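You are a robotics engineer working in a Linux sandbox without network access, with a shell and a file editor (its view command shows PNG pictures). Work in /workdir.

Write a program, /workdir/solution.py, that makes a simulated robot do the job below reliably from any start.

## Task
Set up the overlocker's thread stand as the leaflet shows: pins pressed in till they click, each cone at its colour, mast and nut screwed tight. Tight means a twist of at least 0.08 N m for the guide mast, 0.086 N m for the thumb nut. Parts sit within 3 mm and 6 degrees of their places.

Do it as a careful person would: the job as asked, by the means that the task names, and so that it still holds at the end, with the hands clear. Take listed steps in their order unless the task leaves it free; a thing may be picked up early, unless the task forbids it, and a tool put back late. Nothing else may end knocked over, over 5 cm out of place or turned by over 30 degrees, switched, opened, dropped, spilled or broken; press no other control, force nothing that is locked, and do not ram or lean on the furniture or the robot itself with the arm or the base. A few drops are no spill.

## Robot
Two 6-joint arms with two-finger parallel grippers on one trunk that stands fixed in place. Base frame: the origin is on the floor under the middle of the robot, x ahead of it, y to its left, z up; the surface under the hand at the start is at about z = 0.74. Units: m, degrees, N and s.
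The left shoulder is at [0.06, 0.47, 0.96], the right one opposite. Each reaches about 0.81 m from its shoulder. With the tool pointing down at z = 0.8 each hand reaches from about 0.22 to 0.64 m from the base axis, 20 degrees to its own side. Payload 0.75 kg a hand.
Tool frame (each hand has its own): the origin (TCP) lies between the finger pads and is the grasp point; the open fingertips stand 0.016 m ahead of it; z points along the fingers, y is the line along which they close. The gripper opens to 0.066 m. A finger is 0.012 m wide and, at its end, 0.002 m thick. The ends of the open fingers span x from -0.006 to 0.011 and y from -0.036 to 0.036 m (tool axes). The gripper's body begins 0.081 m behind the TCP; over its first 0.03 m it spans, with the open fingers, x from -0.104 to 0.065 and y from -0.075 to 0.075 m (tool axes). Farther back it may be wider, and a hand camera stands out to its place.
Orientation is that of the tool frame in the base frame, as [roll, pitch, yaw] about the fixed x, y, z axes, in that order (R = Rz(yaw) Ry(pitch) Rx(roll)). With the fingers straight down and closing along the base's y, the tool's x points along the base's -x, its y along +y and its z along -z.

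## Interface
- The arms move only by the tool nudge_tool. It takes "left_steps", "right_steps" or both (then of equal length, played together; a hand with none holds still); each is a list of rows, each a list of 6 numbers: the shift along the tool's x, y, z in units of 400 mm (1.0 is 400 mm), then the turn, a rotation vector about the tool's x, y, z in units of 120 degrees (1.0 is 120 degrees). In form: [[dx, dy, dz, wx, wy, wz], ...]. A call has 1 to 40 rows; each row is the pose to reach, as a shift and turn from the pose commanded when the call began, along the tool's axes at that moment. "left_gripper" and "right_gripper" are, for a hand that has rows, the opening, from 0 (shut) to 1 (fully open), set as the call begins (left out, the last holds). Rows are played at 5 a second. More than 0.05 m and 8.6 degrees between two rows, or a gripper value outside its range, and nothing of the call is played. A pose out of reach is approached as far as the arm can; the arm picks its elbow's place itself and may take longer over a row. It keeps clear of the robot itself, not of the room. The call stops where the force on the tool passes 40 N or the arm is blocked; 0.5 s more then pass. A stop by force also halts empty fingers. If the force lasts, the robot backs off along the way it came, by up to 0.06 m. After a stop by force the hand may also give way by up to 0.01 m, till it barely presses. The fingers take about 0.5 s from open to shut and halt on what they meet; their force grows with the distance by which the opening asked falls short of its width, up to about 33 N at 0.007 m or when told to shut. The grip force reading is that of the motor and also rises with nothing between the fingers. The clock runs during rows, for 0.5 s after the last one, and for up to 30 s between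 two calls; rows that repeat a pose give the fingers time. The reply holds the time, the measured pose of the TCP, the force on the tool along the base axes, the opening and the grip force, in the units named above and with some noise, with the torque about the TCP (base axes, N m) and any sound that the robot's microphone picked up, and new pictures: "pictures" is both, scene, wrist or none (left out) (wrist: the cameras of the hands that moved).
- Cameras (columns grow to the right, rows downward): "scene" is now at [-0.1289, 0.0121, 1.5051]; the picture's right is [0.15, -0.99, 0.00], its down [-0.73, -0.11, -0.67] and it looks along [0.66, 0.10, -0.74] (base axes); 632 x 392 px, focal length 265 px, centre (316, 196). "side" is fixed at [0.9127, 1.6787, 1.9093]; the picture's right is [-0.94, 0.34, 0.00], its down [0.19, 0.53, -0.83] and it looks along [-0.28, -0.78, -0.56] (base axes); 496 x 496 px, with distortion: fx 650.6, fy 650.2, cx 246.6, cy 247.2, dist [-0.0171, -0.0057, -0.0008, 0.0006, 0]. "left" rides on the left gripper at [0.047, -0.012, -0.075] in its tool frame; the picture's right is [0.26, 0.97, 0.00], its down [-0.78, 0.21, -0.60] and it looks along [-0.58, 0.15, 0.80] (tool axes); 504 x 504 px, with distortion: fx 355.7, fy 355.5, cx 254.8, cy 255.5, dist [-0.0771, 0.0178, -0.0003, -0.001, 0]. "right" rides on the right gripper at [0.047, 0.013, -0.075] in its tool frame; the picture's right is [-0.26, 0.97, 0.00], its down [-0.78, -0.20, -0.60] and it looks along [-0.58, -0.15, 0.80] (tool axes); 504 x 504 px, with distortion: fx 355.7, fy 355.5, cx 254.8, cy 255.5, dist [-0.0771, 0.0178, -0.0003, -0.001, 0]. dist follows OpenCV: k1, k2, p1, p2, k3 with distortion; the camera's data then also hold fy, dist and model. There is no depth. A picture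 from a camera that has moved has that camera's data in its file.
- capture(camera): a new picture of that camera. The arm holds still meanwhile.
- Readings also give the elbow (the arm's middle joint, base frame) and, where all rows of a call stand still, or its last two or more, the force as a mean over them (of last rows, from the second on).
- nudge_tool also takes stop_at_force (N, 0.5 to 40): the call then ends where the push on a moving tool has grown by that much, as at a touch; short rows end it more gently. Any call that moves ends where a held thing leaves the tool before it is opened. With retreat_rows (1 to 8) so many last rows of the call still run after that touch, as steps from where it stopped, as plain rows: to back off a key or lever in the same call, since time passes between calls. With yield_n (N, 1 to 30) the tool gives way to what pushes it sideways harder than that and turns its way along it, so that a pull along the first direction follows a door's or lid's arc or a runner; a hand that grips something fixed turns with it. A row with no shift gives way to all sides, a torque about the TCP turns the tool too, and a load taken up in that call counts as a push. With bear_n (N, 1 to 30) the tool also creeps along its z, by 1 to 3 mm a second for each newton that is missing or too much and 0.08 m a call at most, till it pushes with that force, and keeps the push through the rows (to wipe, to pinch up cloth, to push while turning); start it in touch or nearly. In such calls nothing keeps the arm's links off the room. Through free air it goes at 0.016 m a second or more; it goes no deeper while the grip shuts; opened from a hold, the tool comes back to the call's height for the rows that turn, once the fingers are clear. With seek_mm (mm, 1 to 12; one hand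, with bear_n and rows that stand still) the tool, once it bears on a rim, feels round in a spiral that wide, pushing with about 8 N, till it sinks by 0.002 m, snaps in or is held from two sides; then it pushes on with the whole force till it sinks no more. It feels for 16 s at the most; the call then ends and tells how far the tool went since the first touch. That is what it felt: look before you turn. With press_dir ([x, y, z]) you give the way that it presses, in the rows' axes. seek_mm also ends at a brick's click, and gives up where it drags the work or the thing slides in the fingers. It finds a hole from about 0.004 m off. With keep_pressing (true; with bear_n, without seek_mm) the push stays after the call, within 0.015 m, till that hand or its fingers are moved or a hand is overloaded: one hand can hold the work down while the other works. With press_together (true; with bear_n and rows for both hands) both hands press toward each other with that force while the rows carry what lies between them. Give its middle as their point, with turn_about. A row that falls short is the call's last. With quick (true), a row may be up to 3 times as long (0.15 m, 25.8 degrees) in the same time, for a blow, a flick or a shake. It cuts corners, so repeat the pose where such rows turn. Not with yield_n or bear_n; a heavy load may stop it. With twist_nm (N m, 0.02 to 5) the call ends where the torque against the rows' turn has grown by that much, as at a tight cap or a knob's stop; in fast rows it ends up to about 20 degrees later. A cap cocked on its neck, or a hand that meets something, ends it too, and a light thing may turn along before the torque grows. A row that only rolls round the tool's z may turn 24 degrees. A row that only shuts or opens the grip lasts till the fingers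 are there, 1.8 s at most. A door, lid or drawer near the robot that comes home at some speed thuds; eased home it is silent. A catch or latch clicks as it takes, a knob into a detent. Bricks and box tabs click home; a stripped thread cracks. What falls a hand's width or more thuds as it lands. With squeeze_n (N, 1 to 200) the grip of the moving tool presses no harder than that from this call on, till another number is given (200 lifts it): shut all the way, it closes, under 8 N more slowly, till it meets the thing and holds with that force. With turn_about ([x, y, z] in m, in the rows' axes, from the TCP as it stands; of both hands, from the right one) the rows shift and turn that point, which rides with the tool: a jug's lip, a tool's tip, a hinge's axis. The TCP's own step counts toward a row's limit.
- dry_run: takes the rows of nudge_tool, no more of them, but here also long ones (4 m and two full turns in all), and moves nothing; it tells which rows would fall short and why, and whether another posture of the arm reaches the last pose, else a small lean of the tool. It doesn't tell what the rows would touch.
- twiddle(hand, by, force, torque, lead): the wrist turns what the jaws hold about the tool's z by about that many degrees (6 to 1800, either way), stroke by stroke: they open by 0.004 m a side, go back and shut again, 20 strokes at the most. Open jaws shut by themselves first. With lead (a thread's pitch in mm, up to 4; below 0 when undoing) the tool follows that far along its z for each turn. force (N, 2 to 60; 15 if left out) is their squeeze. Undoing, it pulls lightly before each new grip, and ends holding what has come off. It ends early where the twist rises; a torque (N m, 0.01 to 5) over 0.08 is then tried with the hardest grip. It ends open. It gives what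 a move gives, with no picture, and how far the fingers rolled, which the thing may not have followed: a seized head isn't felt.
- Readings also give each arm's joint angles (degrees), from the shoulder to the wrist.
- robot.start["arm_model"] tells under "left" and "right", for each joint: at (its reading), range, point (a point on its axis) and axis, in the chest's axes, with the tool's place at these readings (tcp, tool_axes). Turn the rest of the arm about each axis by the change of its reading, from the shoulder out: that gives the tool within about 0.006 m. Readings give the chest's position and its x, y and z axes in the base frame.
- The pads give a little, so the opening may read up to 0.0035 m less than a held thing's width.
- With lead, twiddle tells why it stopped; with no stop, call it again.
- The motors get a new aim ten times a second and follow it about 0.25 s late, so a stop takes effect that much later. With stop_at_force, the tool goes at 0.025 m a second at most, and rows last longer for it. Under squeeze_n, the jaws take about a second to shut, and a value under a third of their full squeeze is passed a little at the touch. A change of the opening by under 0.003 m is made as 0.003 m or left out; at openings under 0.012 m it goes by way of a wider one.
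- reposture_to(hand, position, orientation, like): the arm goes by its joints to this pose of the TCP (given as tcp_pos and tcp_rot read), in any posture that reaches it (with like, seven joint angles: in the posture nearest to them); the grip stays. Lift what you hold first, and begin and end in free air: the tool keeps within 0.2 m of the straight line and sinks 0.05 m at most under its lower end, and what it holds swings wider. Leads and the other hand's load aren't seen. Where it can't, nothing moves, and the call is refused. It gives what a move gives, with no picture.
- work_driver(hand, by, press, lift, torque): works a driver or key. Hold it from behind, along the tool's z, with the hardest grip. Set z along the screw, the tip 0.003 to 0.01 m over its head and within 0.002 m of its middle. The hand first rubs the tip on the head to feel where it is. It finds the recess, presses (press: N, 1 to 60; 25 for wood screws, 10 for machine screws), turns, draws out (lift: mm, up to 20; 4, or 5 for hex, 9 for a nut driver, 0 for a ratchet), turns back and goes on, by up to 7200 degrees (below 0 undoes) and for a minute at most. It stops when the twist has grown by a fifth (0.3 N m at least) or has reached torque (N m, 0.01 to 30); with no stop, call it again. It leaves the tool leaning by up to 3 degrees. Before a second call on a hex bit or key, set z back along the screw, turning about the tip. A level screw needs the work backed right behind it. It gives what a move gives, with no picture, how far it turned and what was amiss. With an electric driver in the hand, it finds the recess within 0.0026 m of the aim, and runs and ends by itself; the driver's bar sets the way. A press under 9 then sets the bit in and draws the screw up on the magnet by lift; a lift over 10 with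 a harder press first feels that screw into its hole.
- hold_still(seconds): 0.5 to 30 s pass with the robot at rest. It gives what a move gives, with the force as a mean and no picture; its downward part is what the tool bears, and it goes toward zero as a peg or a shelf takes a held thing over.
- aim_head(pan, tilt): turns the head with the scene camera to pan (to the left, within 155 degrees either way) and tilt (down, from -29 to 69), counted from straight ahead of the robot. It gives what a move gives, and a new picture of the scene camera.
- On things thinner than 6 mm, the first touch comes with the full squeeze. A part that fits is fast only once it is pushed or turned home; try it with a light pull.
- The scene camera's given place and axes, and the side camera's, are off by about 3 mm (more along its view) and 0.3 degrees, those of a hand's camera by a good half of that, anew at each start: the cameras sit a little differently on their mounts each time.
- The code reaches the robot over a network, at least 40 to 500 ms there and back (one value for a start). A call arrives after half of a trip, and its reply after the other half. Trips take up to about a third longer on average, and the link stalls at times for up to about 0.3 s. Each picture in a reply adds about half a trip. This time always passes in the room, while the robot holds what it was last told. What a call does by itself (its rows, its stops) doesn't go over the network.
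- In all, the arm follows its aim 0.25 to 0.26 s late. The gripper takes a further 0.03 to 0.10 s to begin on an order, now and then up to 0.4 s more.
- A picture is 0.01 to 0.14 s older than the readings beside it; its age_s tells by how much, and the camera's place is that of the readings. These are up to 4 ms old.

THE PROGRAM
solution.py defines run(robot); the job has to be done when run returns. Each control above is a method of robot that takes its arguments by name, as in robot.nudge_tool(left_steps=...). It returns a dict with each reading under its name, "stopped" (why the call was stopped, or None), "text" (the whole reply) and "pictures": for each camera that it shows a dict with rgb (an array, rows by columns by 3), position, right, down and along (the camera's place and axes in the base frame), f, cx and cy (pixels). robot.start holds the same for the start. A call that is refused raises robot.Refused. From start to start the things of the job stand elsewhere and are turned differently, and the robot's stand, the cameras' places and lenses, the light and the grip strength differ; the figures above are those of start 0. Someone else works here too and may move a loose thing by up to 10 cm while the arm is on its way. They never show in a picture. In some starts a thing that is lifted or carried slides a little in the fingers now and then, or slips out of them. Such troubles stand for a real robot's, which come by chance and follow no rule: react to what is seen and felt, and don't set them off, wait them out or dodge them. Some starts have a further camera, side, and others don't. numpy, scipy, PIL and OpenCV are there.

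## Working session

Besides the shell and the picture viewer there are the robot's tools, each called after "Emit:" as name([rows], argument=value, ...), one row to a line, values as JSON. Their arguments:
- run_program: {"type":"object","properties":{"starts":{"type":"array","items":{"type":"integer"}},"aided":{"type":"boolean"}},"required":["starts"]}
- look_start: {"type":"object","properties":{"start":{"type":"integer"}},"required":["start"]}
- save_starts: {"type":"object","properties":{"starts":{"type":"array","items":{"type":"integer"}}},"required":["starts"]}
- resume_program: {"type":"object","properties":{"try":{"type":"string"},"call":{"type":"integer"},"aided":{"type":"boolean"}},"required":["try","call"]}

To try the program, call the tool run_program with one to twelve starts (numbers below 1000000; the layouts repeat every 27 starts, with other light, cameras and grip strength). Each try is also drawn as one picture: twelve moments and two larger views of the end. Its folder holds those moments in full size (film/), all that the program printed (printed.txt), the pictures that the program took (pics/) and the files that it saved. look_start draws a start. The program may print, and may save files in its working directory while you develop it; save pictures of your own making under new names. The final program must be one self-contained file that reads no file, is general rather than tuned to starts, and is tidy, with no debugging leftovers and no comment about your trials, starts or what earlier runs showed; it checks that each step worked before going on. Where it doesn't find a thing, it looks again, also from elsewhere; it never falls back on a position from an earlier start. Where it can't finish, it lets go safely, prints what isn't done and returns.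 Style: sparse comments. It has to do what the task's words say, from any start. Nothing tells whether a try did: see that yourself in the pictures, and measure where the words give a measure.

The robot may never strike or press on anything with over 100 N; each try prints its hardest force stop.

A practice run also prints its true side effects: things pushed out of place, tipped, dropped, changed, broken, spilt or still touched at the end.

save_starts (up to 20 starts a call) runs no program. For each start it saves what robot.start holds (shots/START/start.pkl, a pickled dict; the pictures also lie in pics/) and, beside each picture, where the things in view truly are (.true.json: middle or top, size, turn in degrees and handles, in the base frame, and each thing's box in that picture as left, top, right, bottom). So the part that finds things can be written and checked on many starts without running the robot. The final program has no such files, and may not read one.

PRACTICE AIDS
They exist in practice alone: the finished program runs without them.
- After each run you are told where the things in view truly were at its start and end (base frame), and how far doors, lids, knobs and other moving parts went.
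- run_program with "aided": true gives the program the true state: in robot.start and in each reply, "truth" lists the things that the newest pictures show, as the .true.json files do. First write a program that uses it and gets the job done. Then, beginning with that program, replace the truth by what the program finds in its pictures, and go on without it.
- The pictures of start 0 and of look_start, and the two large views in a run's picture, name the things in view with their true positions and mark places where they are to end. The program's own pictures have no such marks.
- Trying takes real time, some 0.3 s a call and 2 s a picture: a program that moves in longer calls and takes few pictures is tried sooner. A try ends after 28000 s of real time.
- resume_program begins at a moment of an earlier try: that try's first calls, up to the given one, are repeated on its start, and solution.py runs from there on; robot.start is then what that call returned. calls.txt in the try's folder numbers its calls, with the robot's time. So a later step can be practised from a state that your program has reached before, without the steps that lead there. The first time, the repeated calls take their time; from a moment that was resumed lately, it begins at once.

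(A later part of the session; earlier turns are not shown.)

```bash
cd /workdir; cat tools/endcheck.py | head -30; cat src/b_arm.py
```

```text
"""end places (as told after a run) against the seats; base pose fitted to the told base, pins and mast"""
import numpy as np, sys
from scipy.optimize import least_squares
H=np.array([[x,-16.] for x in(-108,-36,36,108)]); S=np.array([0,42.])
def check(n,base,yaw,pins,holders,cones,guide,gyaw,mast):
    def loc(v,p):
        c,s=np.cos(v[2]),np.sin(v[2]); return (np.array(p,float).reshape(-1,2)-v[:2])@np.array([[c,-s],[s,c]])
    def off(v,p): q=loc(v,p); return np.array([min(x-H,key=np.linalg.norm) for x in q])
    v=least_squares(lambda v:np.r_[v[:2]-base,(v[2]-np.radians(yaw))*57,off(v,pins).ravel(),(loc(v,mast)-S).ravel()],np.r_[base,np.radians(yaw)]).x
    m=lambda a:np.linalg.norm(a,axis=1).max()
    print(n,'max mm: pin %.1f holder %.1f cone %.1f mast %.1f guide %.1f; guide turn %.1f deg'%(m(off(v,pins)),m(off(v,holders)),m(off(v,cones)),m(loc(v,mast)-S),m(loc(v,guide)-[0,15]),(gyaw-np.degrees(v[2])+180)%360-180))
# ---------------------------------------------------------------- arms

UPPER_ARM = np.array([0.05955, 0.0, 0.3])
FOREARM = 0.3
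WRIST = 0.2
FLANGE = np.array([[0.0, 0, 1], [0, 1, 0], [-1, 0, 0]])
JOINT_LOW = np.array([-120, -70, 24, -150, -95, -170]) * RAD
JOINT_HIGH = np.array([120, 68, 160, 150, 118, 170]) * RAD
OPEN = 0.066
PAD = np.array([0.004, 0.0, 0.0135])
# Corners of a finger, with y counted from its tip; then the hand's body as boxes.
FINGER = np.array([(x, y, z) for z, xs, ys in ((0.016, (-0.001, 0.009), (0, 0.002)), (-0.03, (-0.022, 0.02), (0.005, 0.02)),
                                               (-0.042, (-0.029, 0.028), (0.006, 0.026)), (-0.075, (-0.029, 0.028), (0.006, 0.03)))
                   for x in xs for y in ys])
BODY = np.array([[(-0.024, -0.075, -0.1), (0.024, 0.075, -0.072)], [(0.02, -0.028, -0.1), (0.066, 0.028, -0.066)],
                 [(-0.116, -0.028, -0.14), (-0.02, 0.028, -0.092)], [(-0.04, -0.032, -0.23), (0.03, 0.032, -0.09)]])
STIFFNESS = np.array([170, 120, 330, 80, 110, 12])
# Each joint's sag, its lag after a move and its dead band: a fixed part, and a part per metre of the hand's lever.
SAG = np.array([[0, -0.25, 0.29, 0, 0, 0], [0, 3.34, 0.29, 5.6, 3.4, 0]]) * RAD
FRICTION = np.array([[0.1, 0.28, 0.42, 0.13, 0.23, 0.19], [0, 1.72, 0, 0, 0, 0]]) * RAD
DEAD_BAND = np.array([[0.14, 0.4, 0.5, 0.13, 0.22, 0.19], [0, 1.8, 0, 0, 0, 0]]) * RAD
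# Within its dead band a joint still creeps toward its command, with this time constant.
CREEP = np.array([11, 36, 8.5, 25, 10, 25])
# Calibration of an arm: joint offsets, then shift and turn of the camera, then of the arm's foot.
CAL_SPREAD = np.r_[np.array([0.5, 0.5, 0.6, 1.8, 1.8, 1.8]) * RAD,
                   [0.002] * 3, [0.2 * RAD] * 3, [0.002] * 3, [0.3 * RAD] * 3]


class Arm:
    """Kinematics of one arm. Joint angles are always as read; poses are true ones unless called read."""

    def __init__(self, name, start):
        self.name = name
        self.side = 1 if name == "left" else -1
        self.shoulder = np.array(start["arm_model"][name]["point"][1]) + start["chest position"]
        self.shoulder = self.shoulder.round(3)
        self.cal = np.zeros(18)
        self.read(start)
        self.aim = self.chain(self.q)[0]
        self.mount = self.aim.inv() @ camera_pose(start["pictures"][name])
        self.bias, self.way, self.wound, self.unsure = np.zeros((2, 6)), np.zeros(6), np.zeros(6), True
        self.held = self.hold = self.drift = None
        self.failed = []
        self.wood = np.array([0.26, -0.36])

    def chain(self, q):
        """Nominal tool pose, and the joints' places and axes."""
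        s = self.side
        R1 = rz(-s * q[0])
        R2 = R1 @ ry(q[1])
        R3 = R2 @ ry(q[2] - np.pi / 2)
        R4 = R3 @ rx(-s * q[3])
        R5 = R4 @ ry(q[4])
        R6 = R5 @ rx(-s * q[5])
        elbow = self.shoulder + R2 @ UPPER_ARM
        wrist = elbow + R3[:, 0] * FOREARM
        places = np.array([self.shoulder, self.shoulder, elbow, wrist, wrist, wrist])
        axes = np.array([-s * UP, R1[:, 1], R1[:, 1], -s * R3[:, 0], R4[:, 1], -s * R5[:, 0]])
        return Pose(wrist + R6[:, 0] * WRIST, R6 @ FLANGE), places, axes

    def jacobian(self, q, point):
        _, places, axes = self.chain(q)
        return np.hstack([cross(axes, point - places), axes]).T

    def foot(self):
        return Pose(self.shoulder + self.cal[12:15], turn(self.cal[15:])) @ Pose(-self.shoulder)

    def pose(self, q=None):
        return self.foot() @ self.chain((self.q if q is None else q) + self.cal[:6])[0]

    def lens(self):
        return self.mount.moved(self.cal[6:9], self.cal[9:12])

    def camera(self, q=None):
        return self.pose(q) @ self.lens()

    def camera_jacobian(self, q):
        tool = self.pose(q)
        p = tool(self.lens().p)
        J = np.zeros((6, 18))
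        J[:, :6] = self.jacobian(q + self.cal[:6], p)
        J[:3, 6:9] = J[3:, 9:12] = tool.R
        J[:3, 12:15] = J[3:, 15:] = np.eye(3)
        J[:3, 15:] = cross(np.eye(3), p - self.shoulder).T
        return J

    def solve(self, pose, near=None):
        """Joint angles that put the tool at the pose, or None."""
        pose = self.foot().inv() @ pose
        d = pose.p - pose.axis * WRIST - self.shoulder
        heading, out, far, upper = np.arctan2(d[1], d[0]), np.hypot(d[0], d[1]), norm(d), norm(UPPER_ARM)
        c = (upper ** 2 + far ** 2 - FOREARM ** 2) / (2 * upper * far)
        if c >= 1:
            return None
        q1 = np.pi / 2 - np.arctan2(d[2], out) - np.arccos(c) - np.arctan2(UPPER_ARM[0], UPPER_ARM[2])
        elbow = ry(q1) @ UPPER_ARM
        dip = np.arctan2(elbow[2] - d[2], out - elbow[0])
        M = (rz(heading) @ ry(dip)).T @ pose.R @ FLANGE.T
        q3, q4, q5 = np.arctan2(M[1, 0], -M[2, 0]), np.arccos(np.clip(M[0, 0], -1, 1)), np.arctan2(M[0, 1], M[0, 2])
        s = self.side
        q = np.array([-s * heading, q1, dip + np.pi / 2 - q1, -s * q3, q4, -s * q5]) - self.cal[:6]
        if near is not None:
            q[[3, 5]] = near[[3, 5]] + wrap(q[[3, 5]] - near[[3, 5]])
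        return q if (q > JOINT_LOW).all() and (q < JOINT_HIGH).all() else None

    def read(self, reply):
        """Takes in a reply; the rounded joint angles are sharpened with the tool's pose."""
        n = self.name
        q = np.delete(reply[n + "_joint angles"], 2) * RAD
        told = Pose(reply[n + "_tcp_pos"], Rotation.from_euler("xyz", reply[n + "_tcp_rot"], degrees=True).as_matrix())
        weight = np.r_[[3.5] * 3, [0.8] * 3]
        J = self.jacobian(q, told.p) * weight[:, None]
        self.q = q + np.linalg.solve(J.T @ J + np.eye(6), J.T @ (self.chain(q)[0].to(told) * weight))
        self.opening = reply[n + "_opening"]
        self.force = np.array(reply[n + "_contact_force"])

    def heading(self, point):
        return np.arctan2(point[1] - self.shoulder[1], point[0] - self.shoulder[0])

    def aimed(self, point, heading, tilt, distance, roll=0.0, above=0.0):
        """Tool pose from which the camera sees the point at that distance, just clear of the fingertips."""
        R = tool_axes(heading, tilt, roll)
        sight = unit(np.array([0.0, 0.0, 0.016]) - self.mount.p + [0.03 + above, self.mount.p[1] * 0.6, 0])
        return Pose(point - R @ (self.mount.p + sight * distance), R)

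    def line(self, goal, step=0.02, q=None):
        """Joint angles along a straight line to the goal, or None."""
        q = self.q if q is None else q
        start = self.pose(q)
        d = start.to(goal)
        n = int(max(norm(d[:3]) / step, norm(d[3:]) / (5 * RAD))) + 1
        path = []
        for k in range(1, n + 1):
            nxt = self.solve(start.toward(goal, k / n), q)
            if nxt is None or np.abs(nxt - q).max() > 25 * RAD:
                return None
            path.append(q := nxt)
        return path

    def sweep(self, goal, q=None, step=0.035):
        """Joint angles along a straight line in joint space, easing in and out."""
        q = self.q if q is None else q
        places = np.array([self.chain(q + (goal - q) * k / 4)[0].p for k in range(5)])
        n = int(max(norm(np.diff(places, axis=0)).sum() / step, np.abs(goal - q).max() / (6.5 * RAD))) + 1
        if n > 2:
            share = np.cumsum(np.r_[0.5, np.ones(n - 1), 0.5]) / n
        else:
            share = np.arange(1, n + 1) / n
        return [q + (goal - q) * s for s in share]

    def lever(self, q):
        return -self.jacobian(q, self.chain(q)[0]([0, 0, -0.1]))[2]

    def band(self):
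        return DEAD_BAND[0] + DEAD_BAND[1] * np.abs(self.lever(self.q))

    def lag(self, q, way):
        """How far the joints rest from their command, having last moved the given way."""
        lever = self.lever(q)
        return SAG[0] + SAG[1] * lever + self.bias[0] - way * (FRICTION[0] + FRICTION[1] * np.abs(lever) + self.bias[1])

    def led_by(self, shifts):
        """How far shifts of the commanded pose lead the joints."""
        return shifts @ np.linalg.inv(self.jacobian(self.q, self.pose().p)).T[:3]

    def shift_for(self, point, motion, way, seconds):
        """The shift of the commanded pose that best gives a point of the tool this motion, most of all across the way."""
        band, J, best = self.band(), self.jacobian(self.q, self.pose()(point))[:3], np.zeros(3)
        for step in (0.001, 0.0002):
            shifts = best + lattice((X, 8 * step, step), (Y, 8 * step, step), (Z, 8 * step, step))[:, :3]
            led = self.wound + self.led_by(shifts)
            miss = (led - np.clip(led, -band, band) * np.exp(-seconds / CREEP)) @ J.T - motion
            jerk = np.clip((abs(led) - band) / (0.15 * RAD) + 0.7, 0, 1) @ (0.04 * RAD * norm(J.T)) ** 2
            best = shifts[np.argmin(norm(miss) ** 2 - 0.7 * (miss @ way) ** 2 + 0.002 * norm(shifts) ** 2 + jerk)]
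        return best

    def give(self, q, force):
        """How far the joints must be led for the tool to push with this force."""
        return force @ self.jacobian(q, self.chain(q)[0].p)[:3] / STIFFNESS

    def lead(self, path):
        """Commands for a path, and which joints it moves."""
        steps = np.diff(np.vstack([self.q, path]), axis=0)
        moved = np.abs(steps).sum(0) > 0.04 * RAD
        commands = []
        for q, step in zip(path, steps):
            self.way = np.where(moved & (np.abs(step) > 1e-5), np.sign(step), self.way)
            commands.append(q - self.lag(q, self.way))
        return commands, moved

    def learn(self, goal, moved):
        """Corrects the lag by where the joints came to rest."""
        miss = np.clip(self.q - goal, -1.5 * RAD, 1.5 * RAD) * moved
        self.bias[0] += miss * (1 if self.unsure else 0.4)
        self.bias[1] = np.clip(self.bias[1] - (0 if self.unsure else 0.1) * miss * self.way, -0.1 * RAD, 0.4 * RAD)
        self.unsure = False

    def lose_aim(self):
        """After a stop the robot takes the measured pose for the commanded one."""
        self.aim, self.unsure = self.chain(self.q)[0], True
        self.bias[0] = 0

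    def rows(self, commands):
        """Rows for nudge_tool, with steps put in where two commands lie too far apart."""
        poses, last = [], self.aim
        for q in commands:
            pose = self.chain(q)[0]
            d = last.to(pose)
            n = int(max(norm(d[:3]) / 0.049, norm(d[3:]) / (8.4 * RAD))) + 1
            poses += [last.toward(pose, k / n) for k in range(1, n + 1)]
            last = pose
        return poses

    def steps(self, poses):
        rows = [self.aim.inv() @ pose for pose in poses]
        return [np.r_[r.p / 0.4, turn_of(r.R) / (120 * RAD)].tolist() for r in rows]


def camera_pose(picture):
    u, _, v = np.linalg.svd(np.array([picture["right"], picture["down"], picture["along"]]).T)
    return Pose(picture["position"], u @ v)
```

View /workdir/runs/079_start117/film.png

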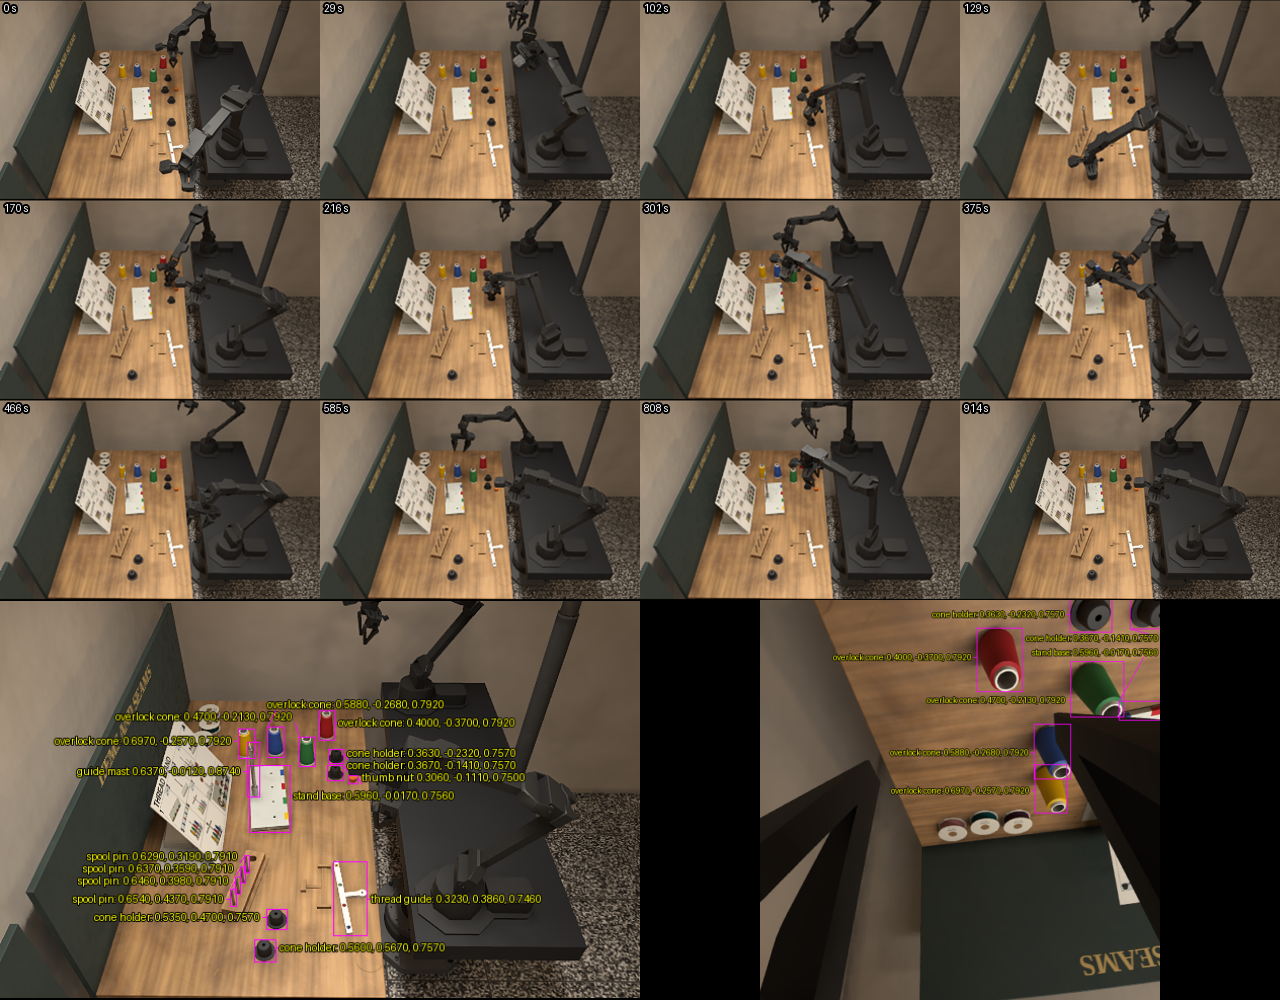

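```bash
cd /workdir && md5sum solution.py bak/final_079.py && wc -l solution.py src/*.py
```

```text
5e3475ba94204926c26bc6bf6a67aa2e  solution.py
5e3475ba94204926c26bc6bf6a67aa2e  bak/final_079.py
  2304 solution.py
   124 src/a_geom.py
   223 src/b_arm.py
   221 src/c_view.py
   175 src/d_parts.py
   121 src/dev.py
   238 src/e_find.py
   192 src/f_plan.py
   103 src/g_hands.py
   358 src/h_room.py
   422 src/i_handle.py
   289 src/j_job.py
  4770 total
```

```bash
cd /workdir && cat src/h_room.py
```

```text
# ---------------------------------------------------------------- knowing the table

SURVEY = np.array([[-19, -40, 115, 2, 86, -101], [-10, -39, 105, 1, 99, -99], [-6, -7, 97, 6, 108, -30],
                   [34, 9, 70, 15, 110, 19], [47, 13, 74, -13, 86, 62], [66, -23, 94, -7, 80, 114]]) * RAD
HOME = np.array([10, -35, 110, 0, 90, 0]) * RAD
KIT = [("mast", None, 1), ("pin", None, 4), ("holder", None, 4), *[("cone", c, 1) for c in COLOURS],
       ("guide", None, 1), ("nut", None, 1)]


def depth_in(mask):
    return cv2.distanceTransform(mask.astype(np.uint8), cv2.DIST_L2, 5) * CELL


def off_base(pose, points):
    """Distance of points from the outline of the base at the pose."""
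    return norm(np.maximum(np.abs(pose.inv()(points)[..., :2]) - [0.15, 0.06], 0))


class Room(Hands):
    """Knows where everything is, and moves the hands among it."""

    def __init__(self, robot):
        super().__init__(robot)
        self.base, self.parts = None, []
        self.fixed, self.clear, self.rack = np.array([[0, 0, 0, 0.01]]), None, None
        self.rng = np.random.default_rng(1)

    def free_arms(self):
        return [arm for arm in self.arms if arm.held is None]

    def loose(self, kind=None, colour=None):
        return [p for p in self.parts if p.seat is None and kind in (None, p.kind) and colour in (None, p.colour)]

    def seated(self, kind):
        return {p.slot: p for p in self.parts if p.seat is not None and p.kind == kind}

    def set_base(self, pose):
        self.base.pose = pose
        for part in self.parts:
            if part.seat is not None:
                part.pose = pose @ part.seat

    def balls(self, *without):
        return np.vstack([self.fixed] + [p.balls() for p in [self.base, *self.parts] if p is not None and p not in without])

    def other_balls(self, arm):
        other = self.other(arm)
        return arm_balls(other, other.q)

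    def space(self, arm, touch=(), without=(), alone=False):
        balls = self.balls(arm.held, *touch, *without)
        if not alone:
            balls = np.vstack([balls, self.other_balls(arm)])
        return Space(arm, balls, np.vstack([np.zeros((0, 4))] + [p.balls() for p in touch]))

    def move(self, arm, goal, opening=None, touch=()):
        """Goes round everything to a tool pose."""
        load, arm.drift = None if arm.held is None else arm.held.balls(arm.hold), None
        path = self.space(arm, touch).route(goal, max(arm.opening, opening or 0), load)
        if self.follow({arm: path}, **({} if opening is None else {arm.name + "_gripper": opening / OPEN})):
            raise Trouble("the arm was stopped on its way")

    def go_home(self, arm):
        if arm.held is None and np.abs(arm.q - HOME).max() > 5 * RAD:
            self.move(arm, arm.pose(HOME))

    def line(self, arm, goal, step=0.012, **options):
        path = arm.line(goal, step)
        if path is None:
            raise Trouble("a place is out of reach")
        return self.follow({arm: path}, **options)

    def look_from(self, postures):
        """Pictures from postures high over the table, each arm on its own side."""
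        views = []
        for joints in zip(*postures.values()):
            if len(joints) == 1 and self.space(*postures).gap(joints[0], OPEN) < 0.03:
                continue
            paths = {arm: self.space(arm, alone=len(postures) == 2).route(arm.pose(q), arm.opening)
                     for arm, q in zip(postures, joints)}
            if len(paths) == 2 and crossing(paths):
                for arm, q in zip(postures, joints):
                    self.move(arm, arm.pose(q))
            elif self.follow(paths):
                raise Trouble("the arm was stopped on its way")
            views += self.look(*postures)
        return views

    def postures_over(self, arm, point, n):
        """High postures that look at the point, as unlike each other as calibration wants them."""
        options = []
        for _ in range(3000):
            x, y, heading, tilt, distance, roll = self.rng.uniform([-0.03, -0.03, -0.7, -0.2, 0.3, -1.6],
                                                                   [0.03, 0.03, 0.7, 0.95, 0.55, 1.6])
            pose = arm.aimed(point + [x, y, 0.02], arm.heading(point) + heading, tilt, distance, roll)
            q, hand = arm.solve(pose), pose(HAND_BALLS[:, :3])
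            if q is not None and strain(q) < 6 and abs(q[5]) < 2.2 and 1.03 < pose.p[2] < 1.16 and hand[:, 2].min() > 1.05 \
                    and min(pose.p[1] * arm.side, (hand[:, 1] * arm.side).min()) > 0.07:
                options.append((q, arm.camera_jacobian(q) / np.repeat([0.0005, 0.0015], 3)[:, None]))
            if len(options) > 120:
                break
        doubt, chosen = np.diag(CAL_SPREAD ** 2), []
        for _ in range(n if options else 0):
            q, J = max(options, key=lambda option: np.linalg.slogdet(np.eye(6) + option[1] @ doubt @ option[1].T)[1])
            doubt = np.linalg.inv(np.linalg.inv(doubt) + J.T @ J)
            chosen.append(q)
        return sorted(chosen, key=lambda q: abs(q[5] - arm.q[5])) or [HOME] * n

    def rise(self):
        """The free hands let go of whatever they touch, and go up and home."""
        for arm in sorted(self.free_arms(), key=lambda arm: -arm.pose().p[2]):
            if arm.opening < OPEN - 0.002:
                self.grip(arm, arm.opening + 0.012, 3)
                space, back = self.space(arm), arm.line(arm.pose() @ Pose(-UP * APPROACH))
                if back and space.gap(arm.q, arm.opening) < min(0.015, space.gap(back[-1], arm.opening)):
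                    self.follow({arm: back})
            self.go_home(arm)
            if arm.opening < OPEN - 0.002:
                self.grip(arm, OPEN, 1)

    def sight(self, views):
        """Calibrates the arms on the base. Returns its pose, and how often the less lucky hand has seen it."""
        pose, fits = None, []
        for _ in range(2):
            fits = [(view, pose and sight_base(view, pose) or sight_base(view)) for view in views]
            fits = [(view, fit) for view, fit in fits if fit]
            if fits:
                pose = calibrate(self.arms, [(view, view.pose.inv() @ fit.pose, fit.info) for view, fit in fits],
                                 pose or flat(*fits[0][1].pose.p[:2], fits[0][1].pose.yaw))
                for view in views:
                    view.update()
        note("sight", "".join(v.arm.name[0] for v, _ in fits), pose and (pose.p * 1e3, pose.yaw / RAD))  #D
        return pose, min(sum(view.arm is arm for view, _ in fits) for arm in self.arms)

    def first_look(self):
        for arm in self.arms:
            self.regain_aim(arm, SURVEY[0])
        views = self.look(*self.arms) + self.look_from({arm: SURVEY[1:] for arm in self.arms})
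        for arm in self.arms:
            arm.wood = np.median(np.vstack([tint_of(table_tones(view)) for view in views if view.arm is arm]), 0)
        pose = self.sight(views)[0]
        for _ in range(4):
            point = pose.p if pose else np.r_[self.rng.uniform([0.35, -0.12], [0.55, 0.12]), TABLE]
            views += self.look_from({arm: self.postures_over(arm, point, 4) for arm in self.arms})
            pose, count = self.sight(views)
            if count >= 4:
                self.base = Part("base", pose)
                self.take_stock(views)
                return self.map_table(views)
        raise Trouble("the base is not to be seen")

    def unhidden(self, part):
        """The part's model without the edges that other things hide."""
        balls = placed(part.pose.inv(), self.balls(part, *[arm.held for arm in self.arms]))

        def model(eye):
            kind, edges = part.model(eye)
            return kind, edges[~hidden(eye, edges[:, :3], balls)]
        return model

    def sitting(self, part, views):
        """The fit of a part on its seat, where it may not be quite home; None if it isn't there."""
        views, model = nearest_views(part, views, 4), self.unhidden(part)
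        if not views:
            return None
        changes = lattice((Z, 0.01, 0.002), (ROLL, 0.045, 0.015), (PITCH, 0.045, 0.015)) + Z * 0.004
        fit = Fit(model, views, search(model, views, part.pose, changes)[0], np.r_[0.002, 0.002, 0.003, [0.03] * 3], (4, 2.5))
        if part.kind == "guide" and fit.share < 0.5:
            fit = self.fit_guide(part, views)
        miss = part.pose.to(fit.pose)
        note("  sits", part, fit.count, round(fit.share, 2), miss[:3] * 1e3, miss[3:] / RAD, against(self, part, fit.pose))  #D
        keep(self, "sits", part, views, fit)  #D
        return fit if fit.count > 12 and fit.share > 0.4 and norm(miss[:2]) < 0.005 else None

    def fit_guide(self, guide, views):
        """Fits the guide on the mast, however it is turned and however far it droops."""
        seat, model = SEATS["guide"][0], self.unhidden(guide)
        starts = [self.base.pose @ seat @ Pose(R=rz(yaw * RAD)) @ Pose().toward(DROOP, share)
                  for yaw in range(0, 360, 10) for share in (0, 0.33, 0.67, 1)]
        guess = max((search(model, views, pose, lattice((YAW, 0.09, 0.011))) for pose in starts), key=lambda found: found[1])[0]
        fit = Fit(model, views, guess, np.array([0.0005, 0.0005, 0.0005, 0.03, 0.03, 0.05]), (6, 4, 2.5))
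        if fit.share > 0.5:
            guide.seat = Pose(seat.p, self.base.pose.R.T @ fit.pose.R)
            guide.pose = self.base.pose @ guide.seat
        return fit

    def check_seats(self, views):
        """A part that was not yet fast may have come off, and one that was missed may sit in its place after all."""
        for kind, seats in SEATS.items():
            for slot in range(len(seats)):
                known = self.seated(kind).get(slot)
                part = known or Part(kind, Pose(), COLOURS[slot] if kind == "cone" else None).put(self.base, slot)
                if not (known and (known.fast or kind in ("holder", "cone"))):
                    there = self.sitting(part, views) and part.has_colour(views)
                    if known and not there:
                        self.parts.remove(part)
                    elif there and not known:
                        self.parts.append(part)
            if len(self.seated(kind)) < len(seats):
                return

    def find_base(self, views=()):
        """Finds the base again, with all that is on it. Returns the views."""
        self.rise()
        views = list(views)
        for n in (1 if views else 2, 2, 3):
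            views += self.look_from({arm: self.postures_over(arm, self.base.pose.p, n) for arm in self.free_arms()})
            rim = self.base.pose(BASE_RIM[:, :3])
            near = sorted(views, key=lambda view: norm(view.pose.p - self.base.pose.p) - shown(view, rim).mean())[:4]
            guesses = [self.base.pose] + [g for g in base_guesses(views) if abs(wrap(g.yaw - self.base.pose.yaw)) < np.pi / 2]
            model, spread = self.unhidden(self.base), np.array([0.03, 0.03, 0, 0, 0, 0.2])
            fit = max((Fit(model, near, guess, spread, (16, 8, 4, 2.5)) for guess in guesses), key=lambda fit: fit.count)
            note("  base found", fit.count, round(fit.share, 2), self.base.pose.to(fit.pose)[[0, 1, 5]] * [1e3, 1e3, 1 / RAD])  #D
            if fit.count > 80 and fit.share > 0.4:
                self.set_base(fit.pose)
                return views
        raise Trouble("the base is not to be seen")

    def look_round(self):
        """Finds everything anew, with more looks at the places where something has changed."""
        places = [part.pose.p for part in self.loose()]
        self.rise()
        for arm in self.free_arms():
            self.regain_aim(arm, HOME)
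        views = self.find_base(self.look_from({arm: SURVEY for arm in self.free_arms()}))
        for extra in range(3):
            self.check_seats(views)
            self.take_stock(views)
            dump((self, views), "round%d.pkl" % self.robot.n)  #D
            complete = len(self.parts) == sum(n for _, _, n in KIT)
            if extra == 2 or complete and (extra or not any(part.fallen and part.kind in RODS for part in self.loose())):
                break
            upright = [part.pose.p for part in self.loose() if not part.fallen]
            point = max(places or [self.base.pose.p], key=lambda place: min([norm(place - p) for p in upright] + [1]))
            point = point * [1, 1, 0] + np.r_[self.rng.normal(0, 0.05, 2), TABLE]
            views += self.look_from({arm: self.postures_over(arm, point, 2) for arm in self.free_arms()})

    def floors(self, kind, point):
        """The heights over the table at which a part may stand at the point. The rack is loose and may have moved."""
        if self.rack is None:
            return {RACK_FLOOR * (kind in RODS)}
        floor = RACK_TOP if norm((self.rack - point)[:, :2]).min(initial=1) < 0.03 else BASE_TOP * (off_base(self.base.pose, point) == 0)
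        return {floor, RACK_FLOOR} if kind in RODS else {floor}

    def take_stock(self, views):
        self.parts = [p for p in self.parts if p.seat is not None or any(p is arm.held for arm in self.arms)]
        for kind, colour, n in KIT:
            guesses = candidates(views, kind, colour, n + 4) if self.count(kind, colour) < n else []
            if kind != "guide":
                guesses = [(score, pose.moved(UP * floor)) for score, pose in guesses for floor in self.floors(kind, pose.p)]
            self.enlist(views, kind, colour, n, guesses, 0.55 if self.rack is not None else 0)
        for kind, colour, n in KIT:
            if self.count(kind, colour) < n and self.rack is not None and kind != "guide":
                open_ = (depth_in(depth_in(~self.clear) < 0.05) > 0.056) & (GRID[..., 0] > PLATFORM[0] + 0.015)
                for part in self.parts:
                    open_ &= norm((GRID - part.middle)[..., :2]) > 0.02
                self.enlist(views, kind, colour, n, strays(views, kind, colour, open_), 0.4)
        note("stock", [(str(p), (p.pose.p * 1e3).round().tolist(), round(p.pose.lean / RAD)) for p in self.loose()])  #D

    def count(self, kind, colour):
        return sum((p.kind, p.colour) == (kind, colour) for p in self.parts)

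    def enlist(self, views, kind, colour, n, guesses, share):
        """Takes the guesses that fit best into the list of parts, till it holds n of the kind."""
        found = []
        for score, pose in guesses:
            part = Part(kind, pose, colour)
            fit = locate(part, views, 0.008)
            if fit and fit.share > share and score + fit.share > (1.4 if kind == "guide" else 0.9):
                part.pose = fit.pose
                if kind == "nut" and self.rack is not None:
                    part.pose = nut_pose(part, fit.pose, views, *self.floors(kind, fit.pose.p))
                found.append((score + fit.share, part))
        for _, part in sorted(found, key=lambda f: -f[0]):
            alike = [p.balls()[:, :3] for p in self.parts if p.kind == kind or kind == "pin" and p.kind == "mast"]
            if self.count(kind, colour) < n and all(norm(balls - part.middle).min() > 0.025 for balls in alike):
                self.parts.append(part)

    def map_table(self, views):
        """Works out where the table is clear, and what else stands on it."""
        taken, wooden = off_base(self.base.pose, GRID) < 0.028, np.zeros(GRID.shape[:2], bool)
        for part in self.loose():
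            away = norm((GRID - part.pose.p)[..., :2])
            if part.kind in STANDING:
                taken |= away < RADIUS[part.kind] + (0.03 if part.kind == "cone" else 0.02)
            else:
                wooden |= away < (0.22 if part.kind == "guide" else 0.06)
        table = cv2.medianBlur((taken | (level_map(views, "wood", 0)[0] > 0.2)).astype(np.uint8), 5) > 0
        self.clear = table & (taken | ~wooden | (cv2.blur(level_map(views, "busy", 0.006)[0], (2, 2)) < 0.3))
        beyond = ~table & (GRID[..., 0] > 0.5) & (abs(GRID[..., 1]) < 0.55)
        beyond = cv2.morphologyEx(beyond.astype(np.uint8), cv2.MORPH_OPEN, np.ones((9, 9)))
        depth, cells = depth_in(beyond)[::5, ::8], GRID[::5, ::8]
        near = (depth > 0.008) & (depth < 0.12)
        fixed = [np.c_[cells[near] + (TABLE + 3 * (depth[near, None] - 0.014)) * UP, np.full(near.sum(), 0.022)]]
        self.rack = np.array([part.pose.p for part in self.loose() if part.kind in RODS]).reshape(-1, 3)
        for hole in self.rack:
            ring = circle(hole * [1, 1, 0] + UP * (TABLE + 0.014), 0.022, 8)[:, :3]
            fixed.append(np.c_[ring, np.full(8, 0.014)])
            self.clear &= norm((GRID - hole)[..., :2]) > 0.03
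        self.fixed = np.vstack(fixed)

    def base_in_place(self, views):
        fit = Fit(base_model, views, self.base.pose, np.array([0.003, 0.003, 0.001, 0.002, 0.002, 0.02]), (8, 4, 2.5))
        note("  base", fit.count, round(fit.share, 2), self.base.pose.to(fit.pose) * 1e3)  #D
        return fit.count > 12 and fit.share > 0.4

    def spots(self, part, yaw, keep_off=False):
        """Points of the table with room for a part, and how much room is left round it there."""
        free = self.clear & (off_base(self.base.pose, GRID) > 0) & np.logical_not(keep_off)
        for other in self.loose():
            for ball in other.balls()[::2] if other is not part else ():
                free &= norm((GRID - ball[:3])[..., :2]) > ball[3] + CELL
        depth, points = depth_in(np.pad(free, 1))[1:-1, 1:-1], GRID[::3, ::3][free[::3, ::3]] + UP * TABLE
        room = np.min([depth[cell_of(points + ball[:3])] - ball[3] for ball in part.balls(Pose(R=rz(yaw))) if ball[2] < 0.01], 0)
        return points[room > 0.01], room[room > 0.01]

    def plan_shift(self):
        """The best pull of the base toward easy reach: the poses on the way, and the parts that stand there."""
        depth, standing = depth_in(np.pad(self.clear, 1))[1:-1, 1:-1], [p for p in self.loose() if p.kind in STANDING]
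        places, radii = np.array([p.pose.p for p in standing]), np.array([RADIUS[p.kind] for p in standing])
        best = remoteness(self.base.pose, self.arms), [], []
        for shift in lattice((X, 0.26, 0.008), (Y, 0.2, 0.008))[:, :3]:
            effort = min(pull_cost(arm, self.base.pose(STUD), shift) for arm in self.arms)
            poses = dragged(self.base.pose, shift) if effort < best[0] else [self.base.pose]
            cost = 0.5 + remoteness(poses[-1], self.arms) + 8 * norm(shift) + 0.5 * effort
            if cost < best[0]:
                margin = 0.006 + 0.05 * norm(shift)
                room = min(depth[cell_of(pose(BASE_RIM[:, :3]))].min() for pose in poses[2:] or poses)
                gaps = np.min([off_base(pose, places) for pose in poses[2:] or poses], 0) - radii
                cost += (gaps < margin).sum() * 0.7 + (max(margin - room, 0) / 0.006) ** 2 + (np.inf if room == 0 else 0)
                best = min(best, (cost, poses, [p for p, gap in zip(standing, gaps) if gap < margin]), key=first)
        return best[1:]


def pull_cost(arm, stud, shift):
    """An arm can only draw the base in, more or less toward its shoulder."""
    slant = np.arccos(-0.999 * unit(shift) @ rz(arm.heading(stud + shift))[:, 0]) / RAD
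    return (slant / 45) ** 4 if slant < 66 and norm((stud - arm.shoulder)[:2]) < 0.715 else np.inf


def dragged(pose, shift, steps=8):
    """The poses that the base passes through when it is pulled by its stud."""
    poses, stud = [], STUD * [1, 1, 0]
    for _ in range(steps):
        arm = pose.R @ stud
        R = rz(cross(arm, shift / steps)[2] / 0.023) @ pose.R
        poses.append(pose := Pose(pose(stud) + shift / steps - R @ stud, R))
    return poses


def remoteness(pose, arms):
    """The cost of the base's place: the left arm has to reach the holes, and either arm the stud from above."""
    stud, holes = pose(STUD)[:2], pose(HOLES)[:, :2]
    left, right = (arm.shoulder[:2] for arm in arms)
    behind = (unit(holes - stud) * unit(holes - left)).sum(1) > 0.7
    over = [(min(norm(stud - left), norm(stud - right)) - 0.485) / 0.018, (norm(stud - left) - 0.57) / 0.03,
            ((norm(holes - left) + 0.02 * behind).max() - 0.65) / 0.02, (PLATFORM[0] + 0.085 - holes[:, 0].min()) / 0.025]
    return (np.maximum(over, 0) ** 2).sum()
```

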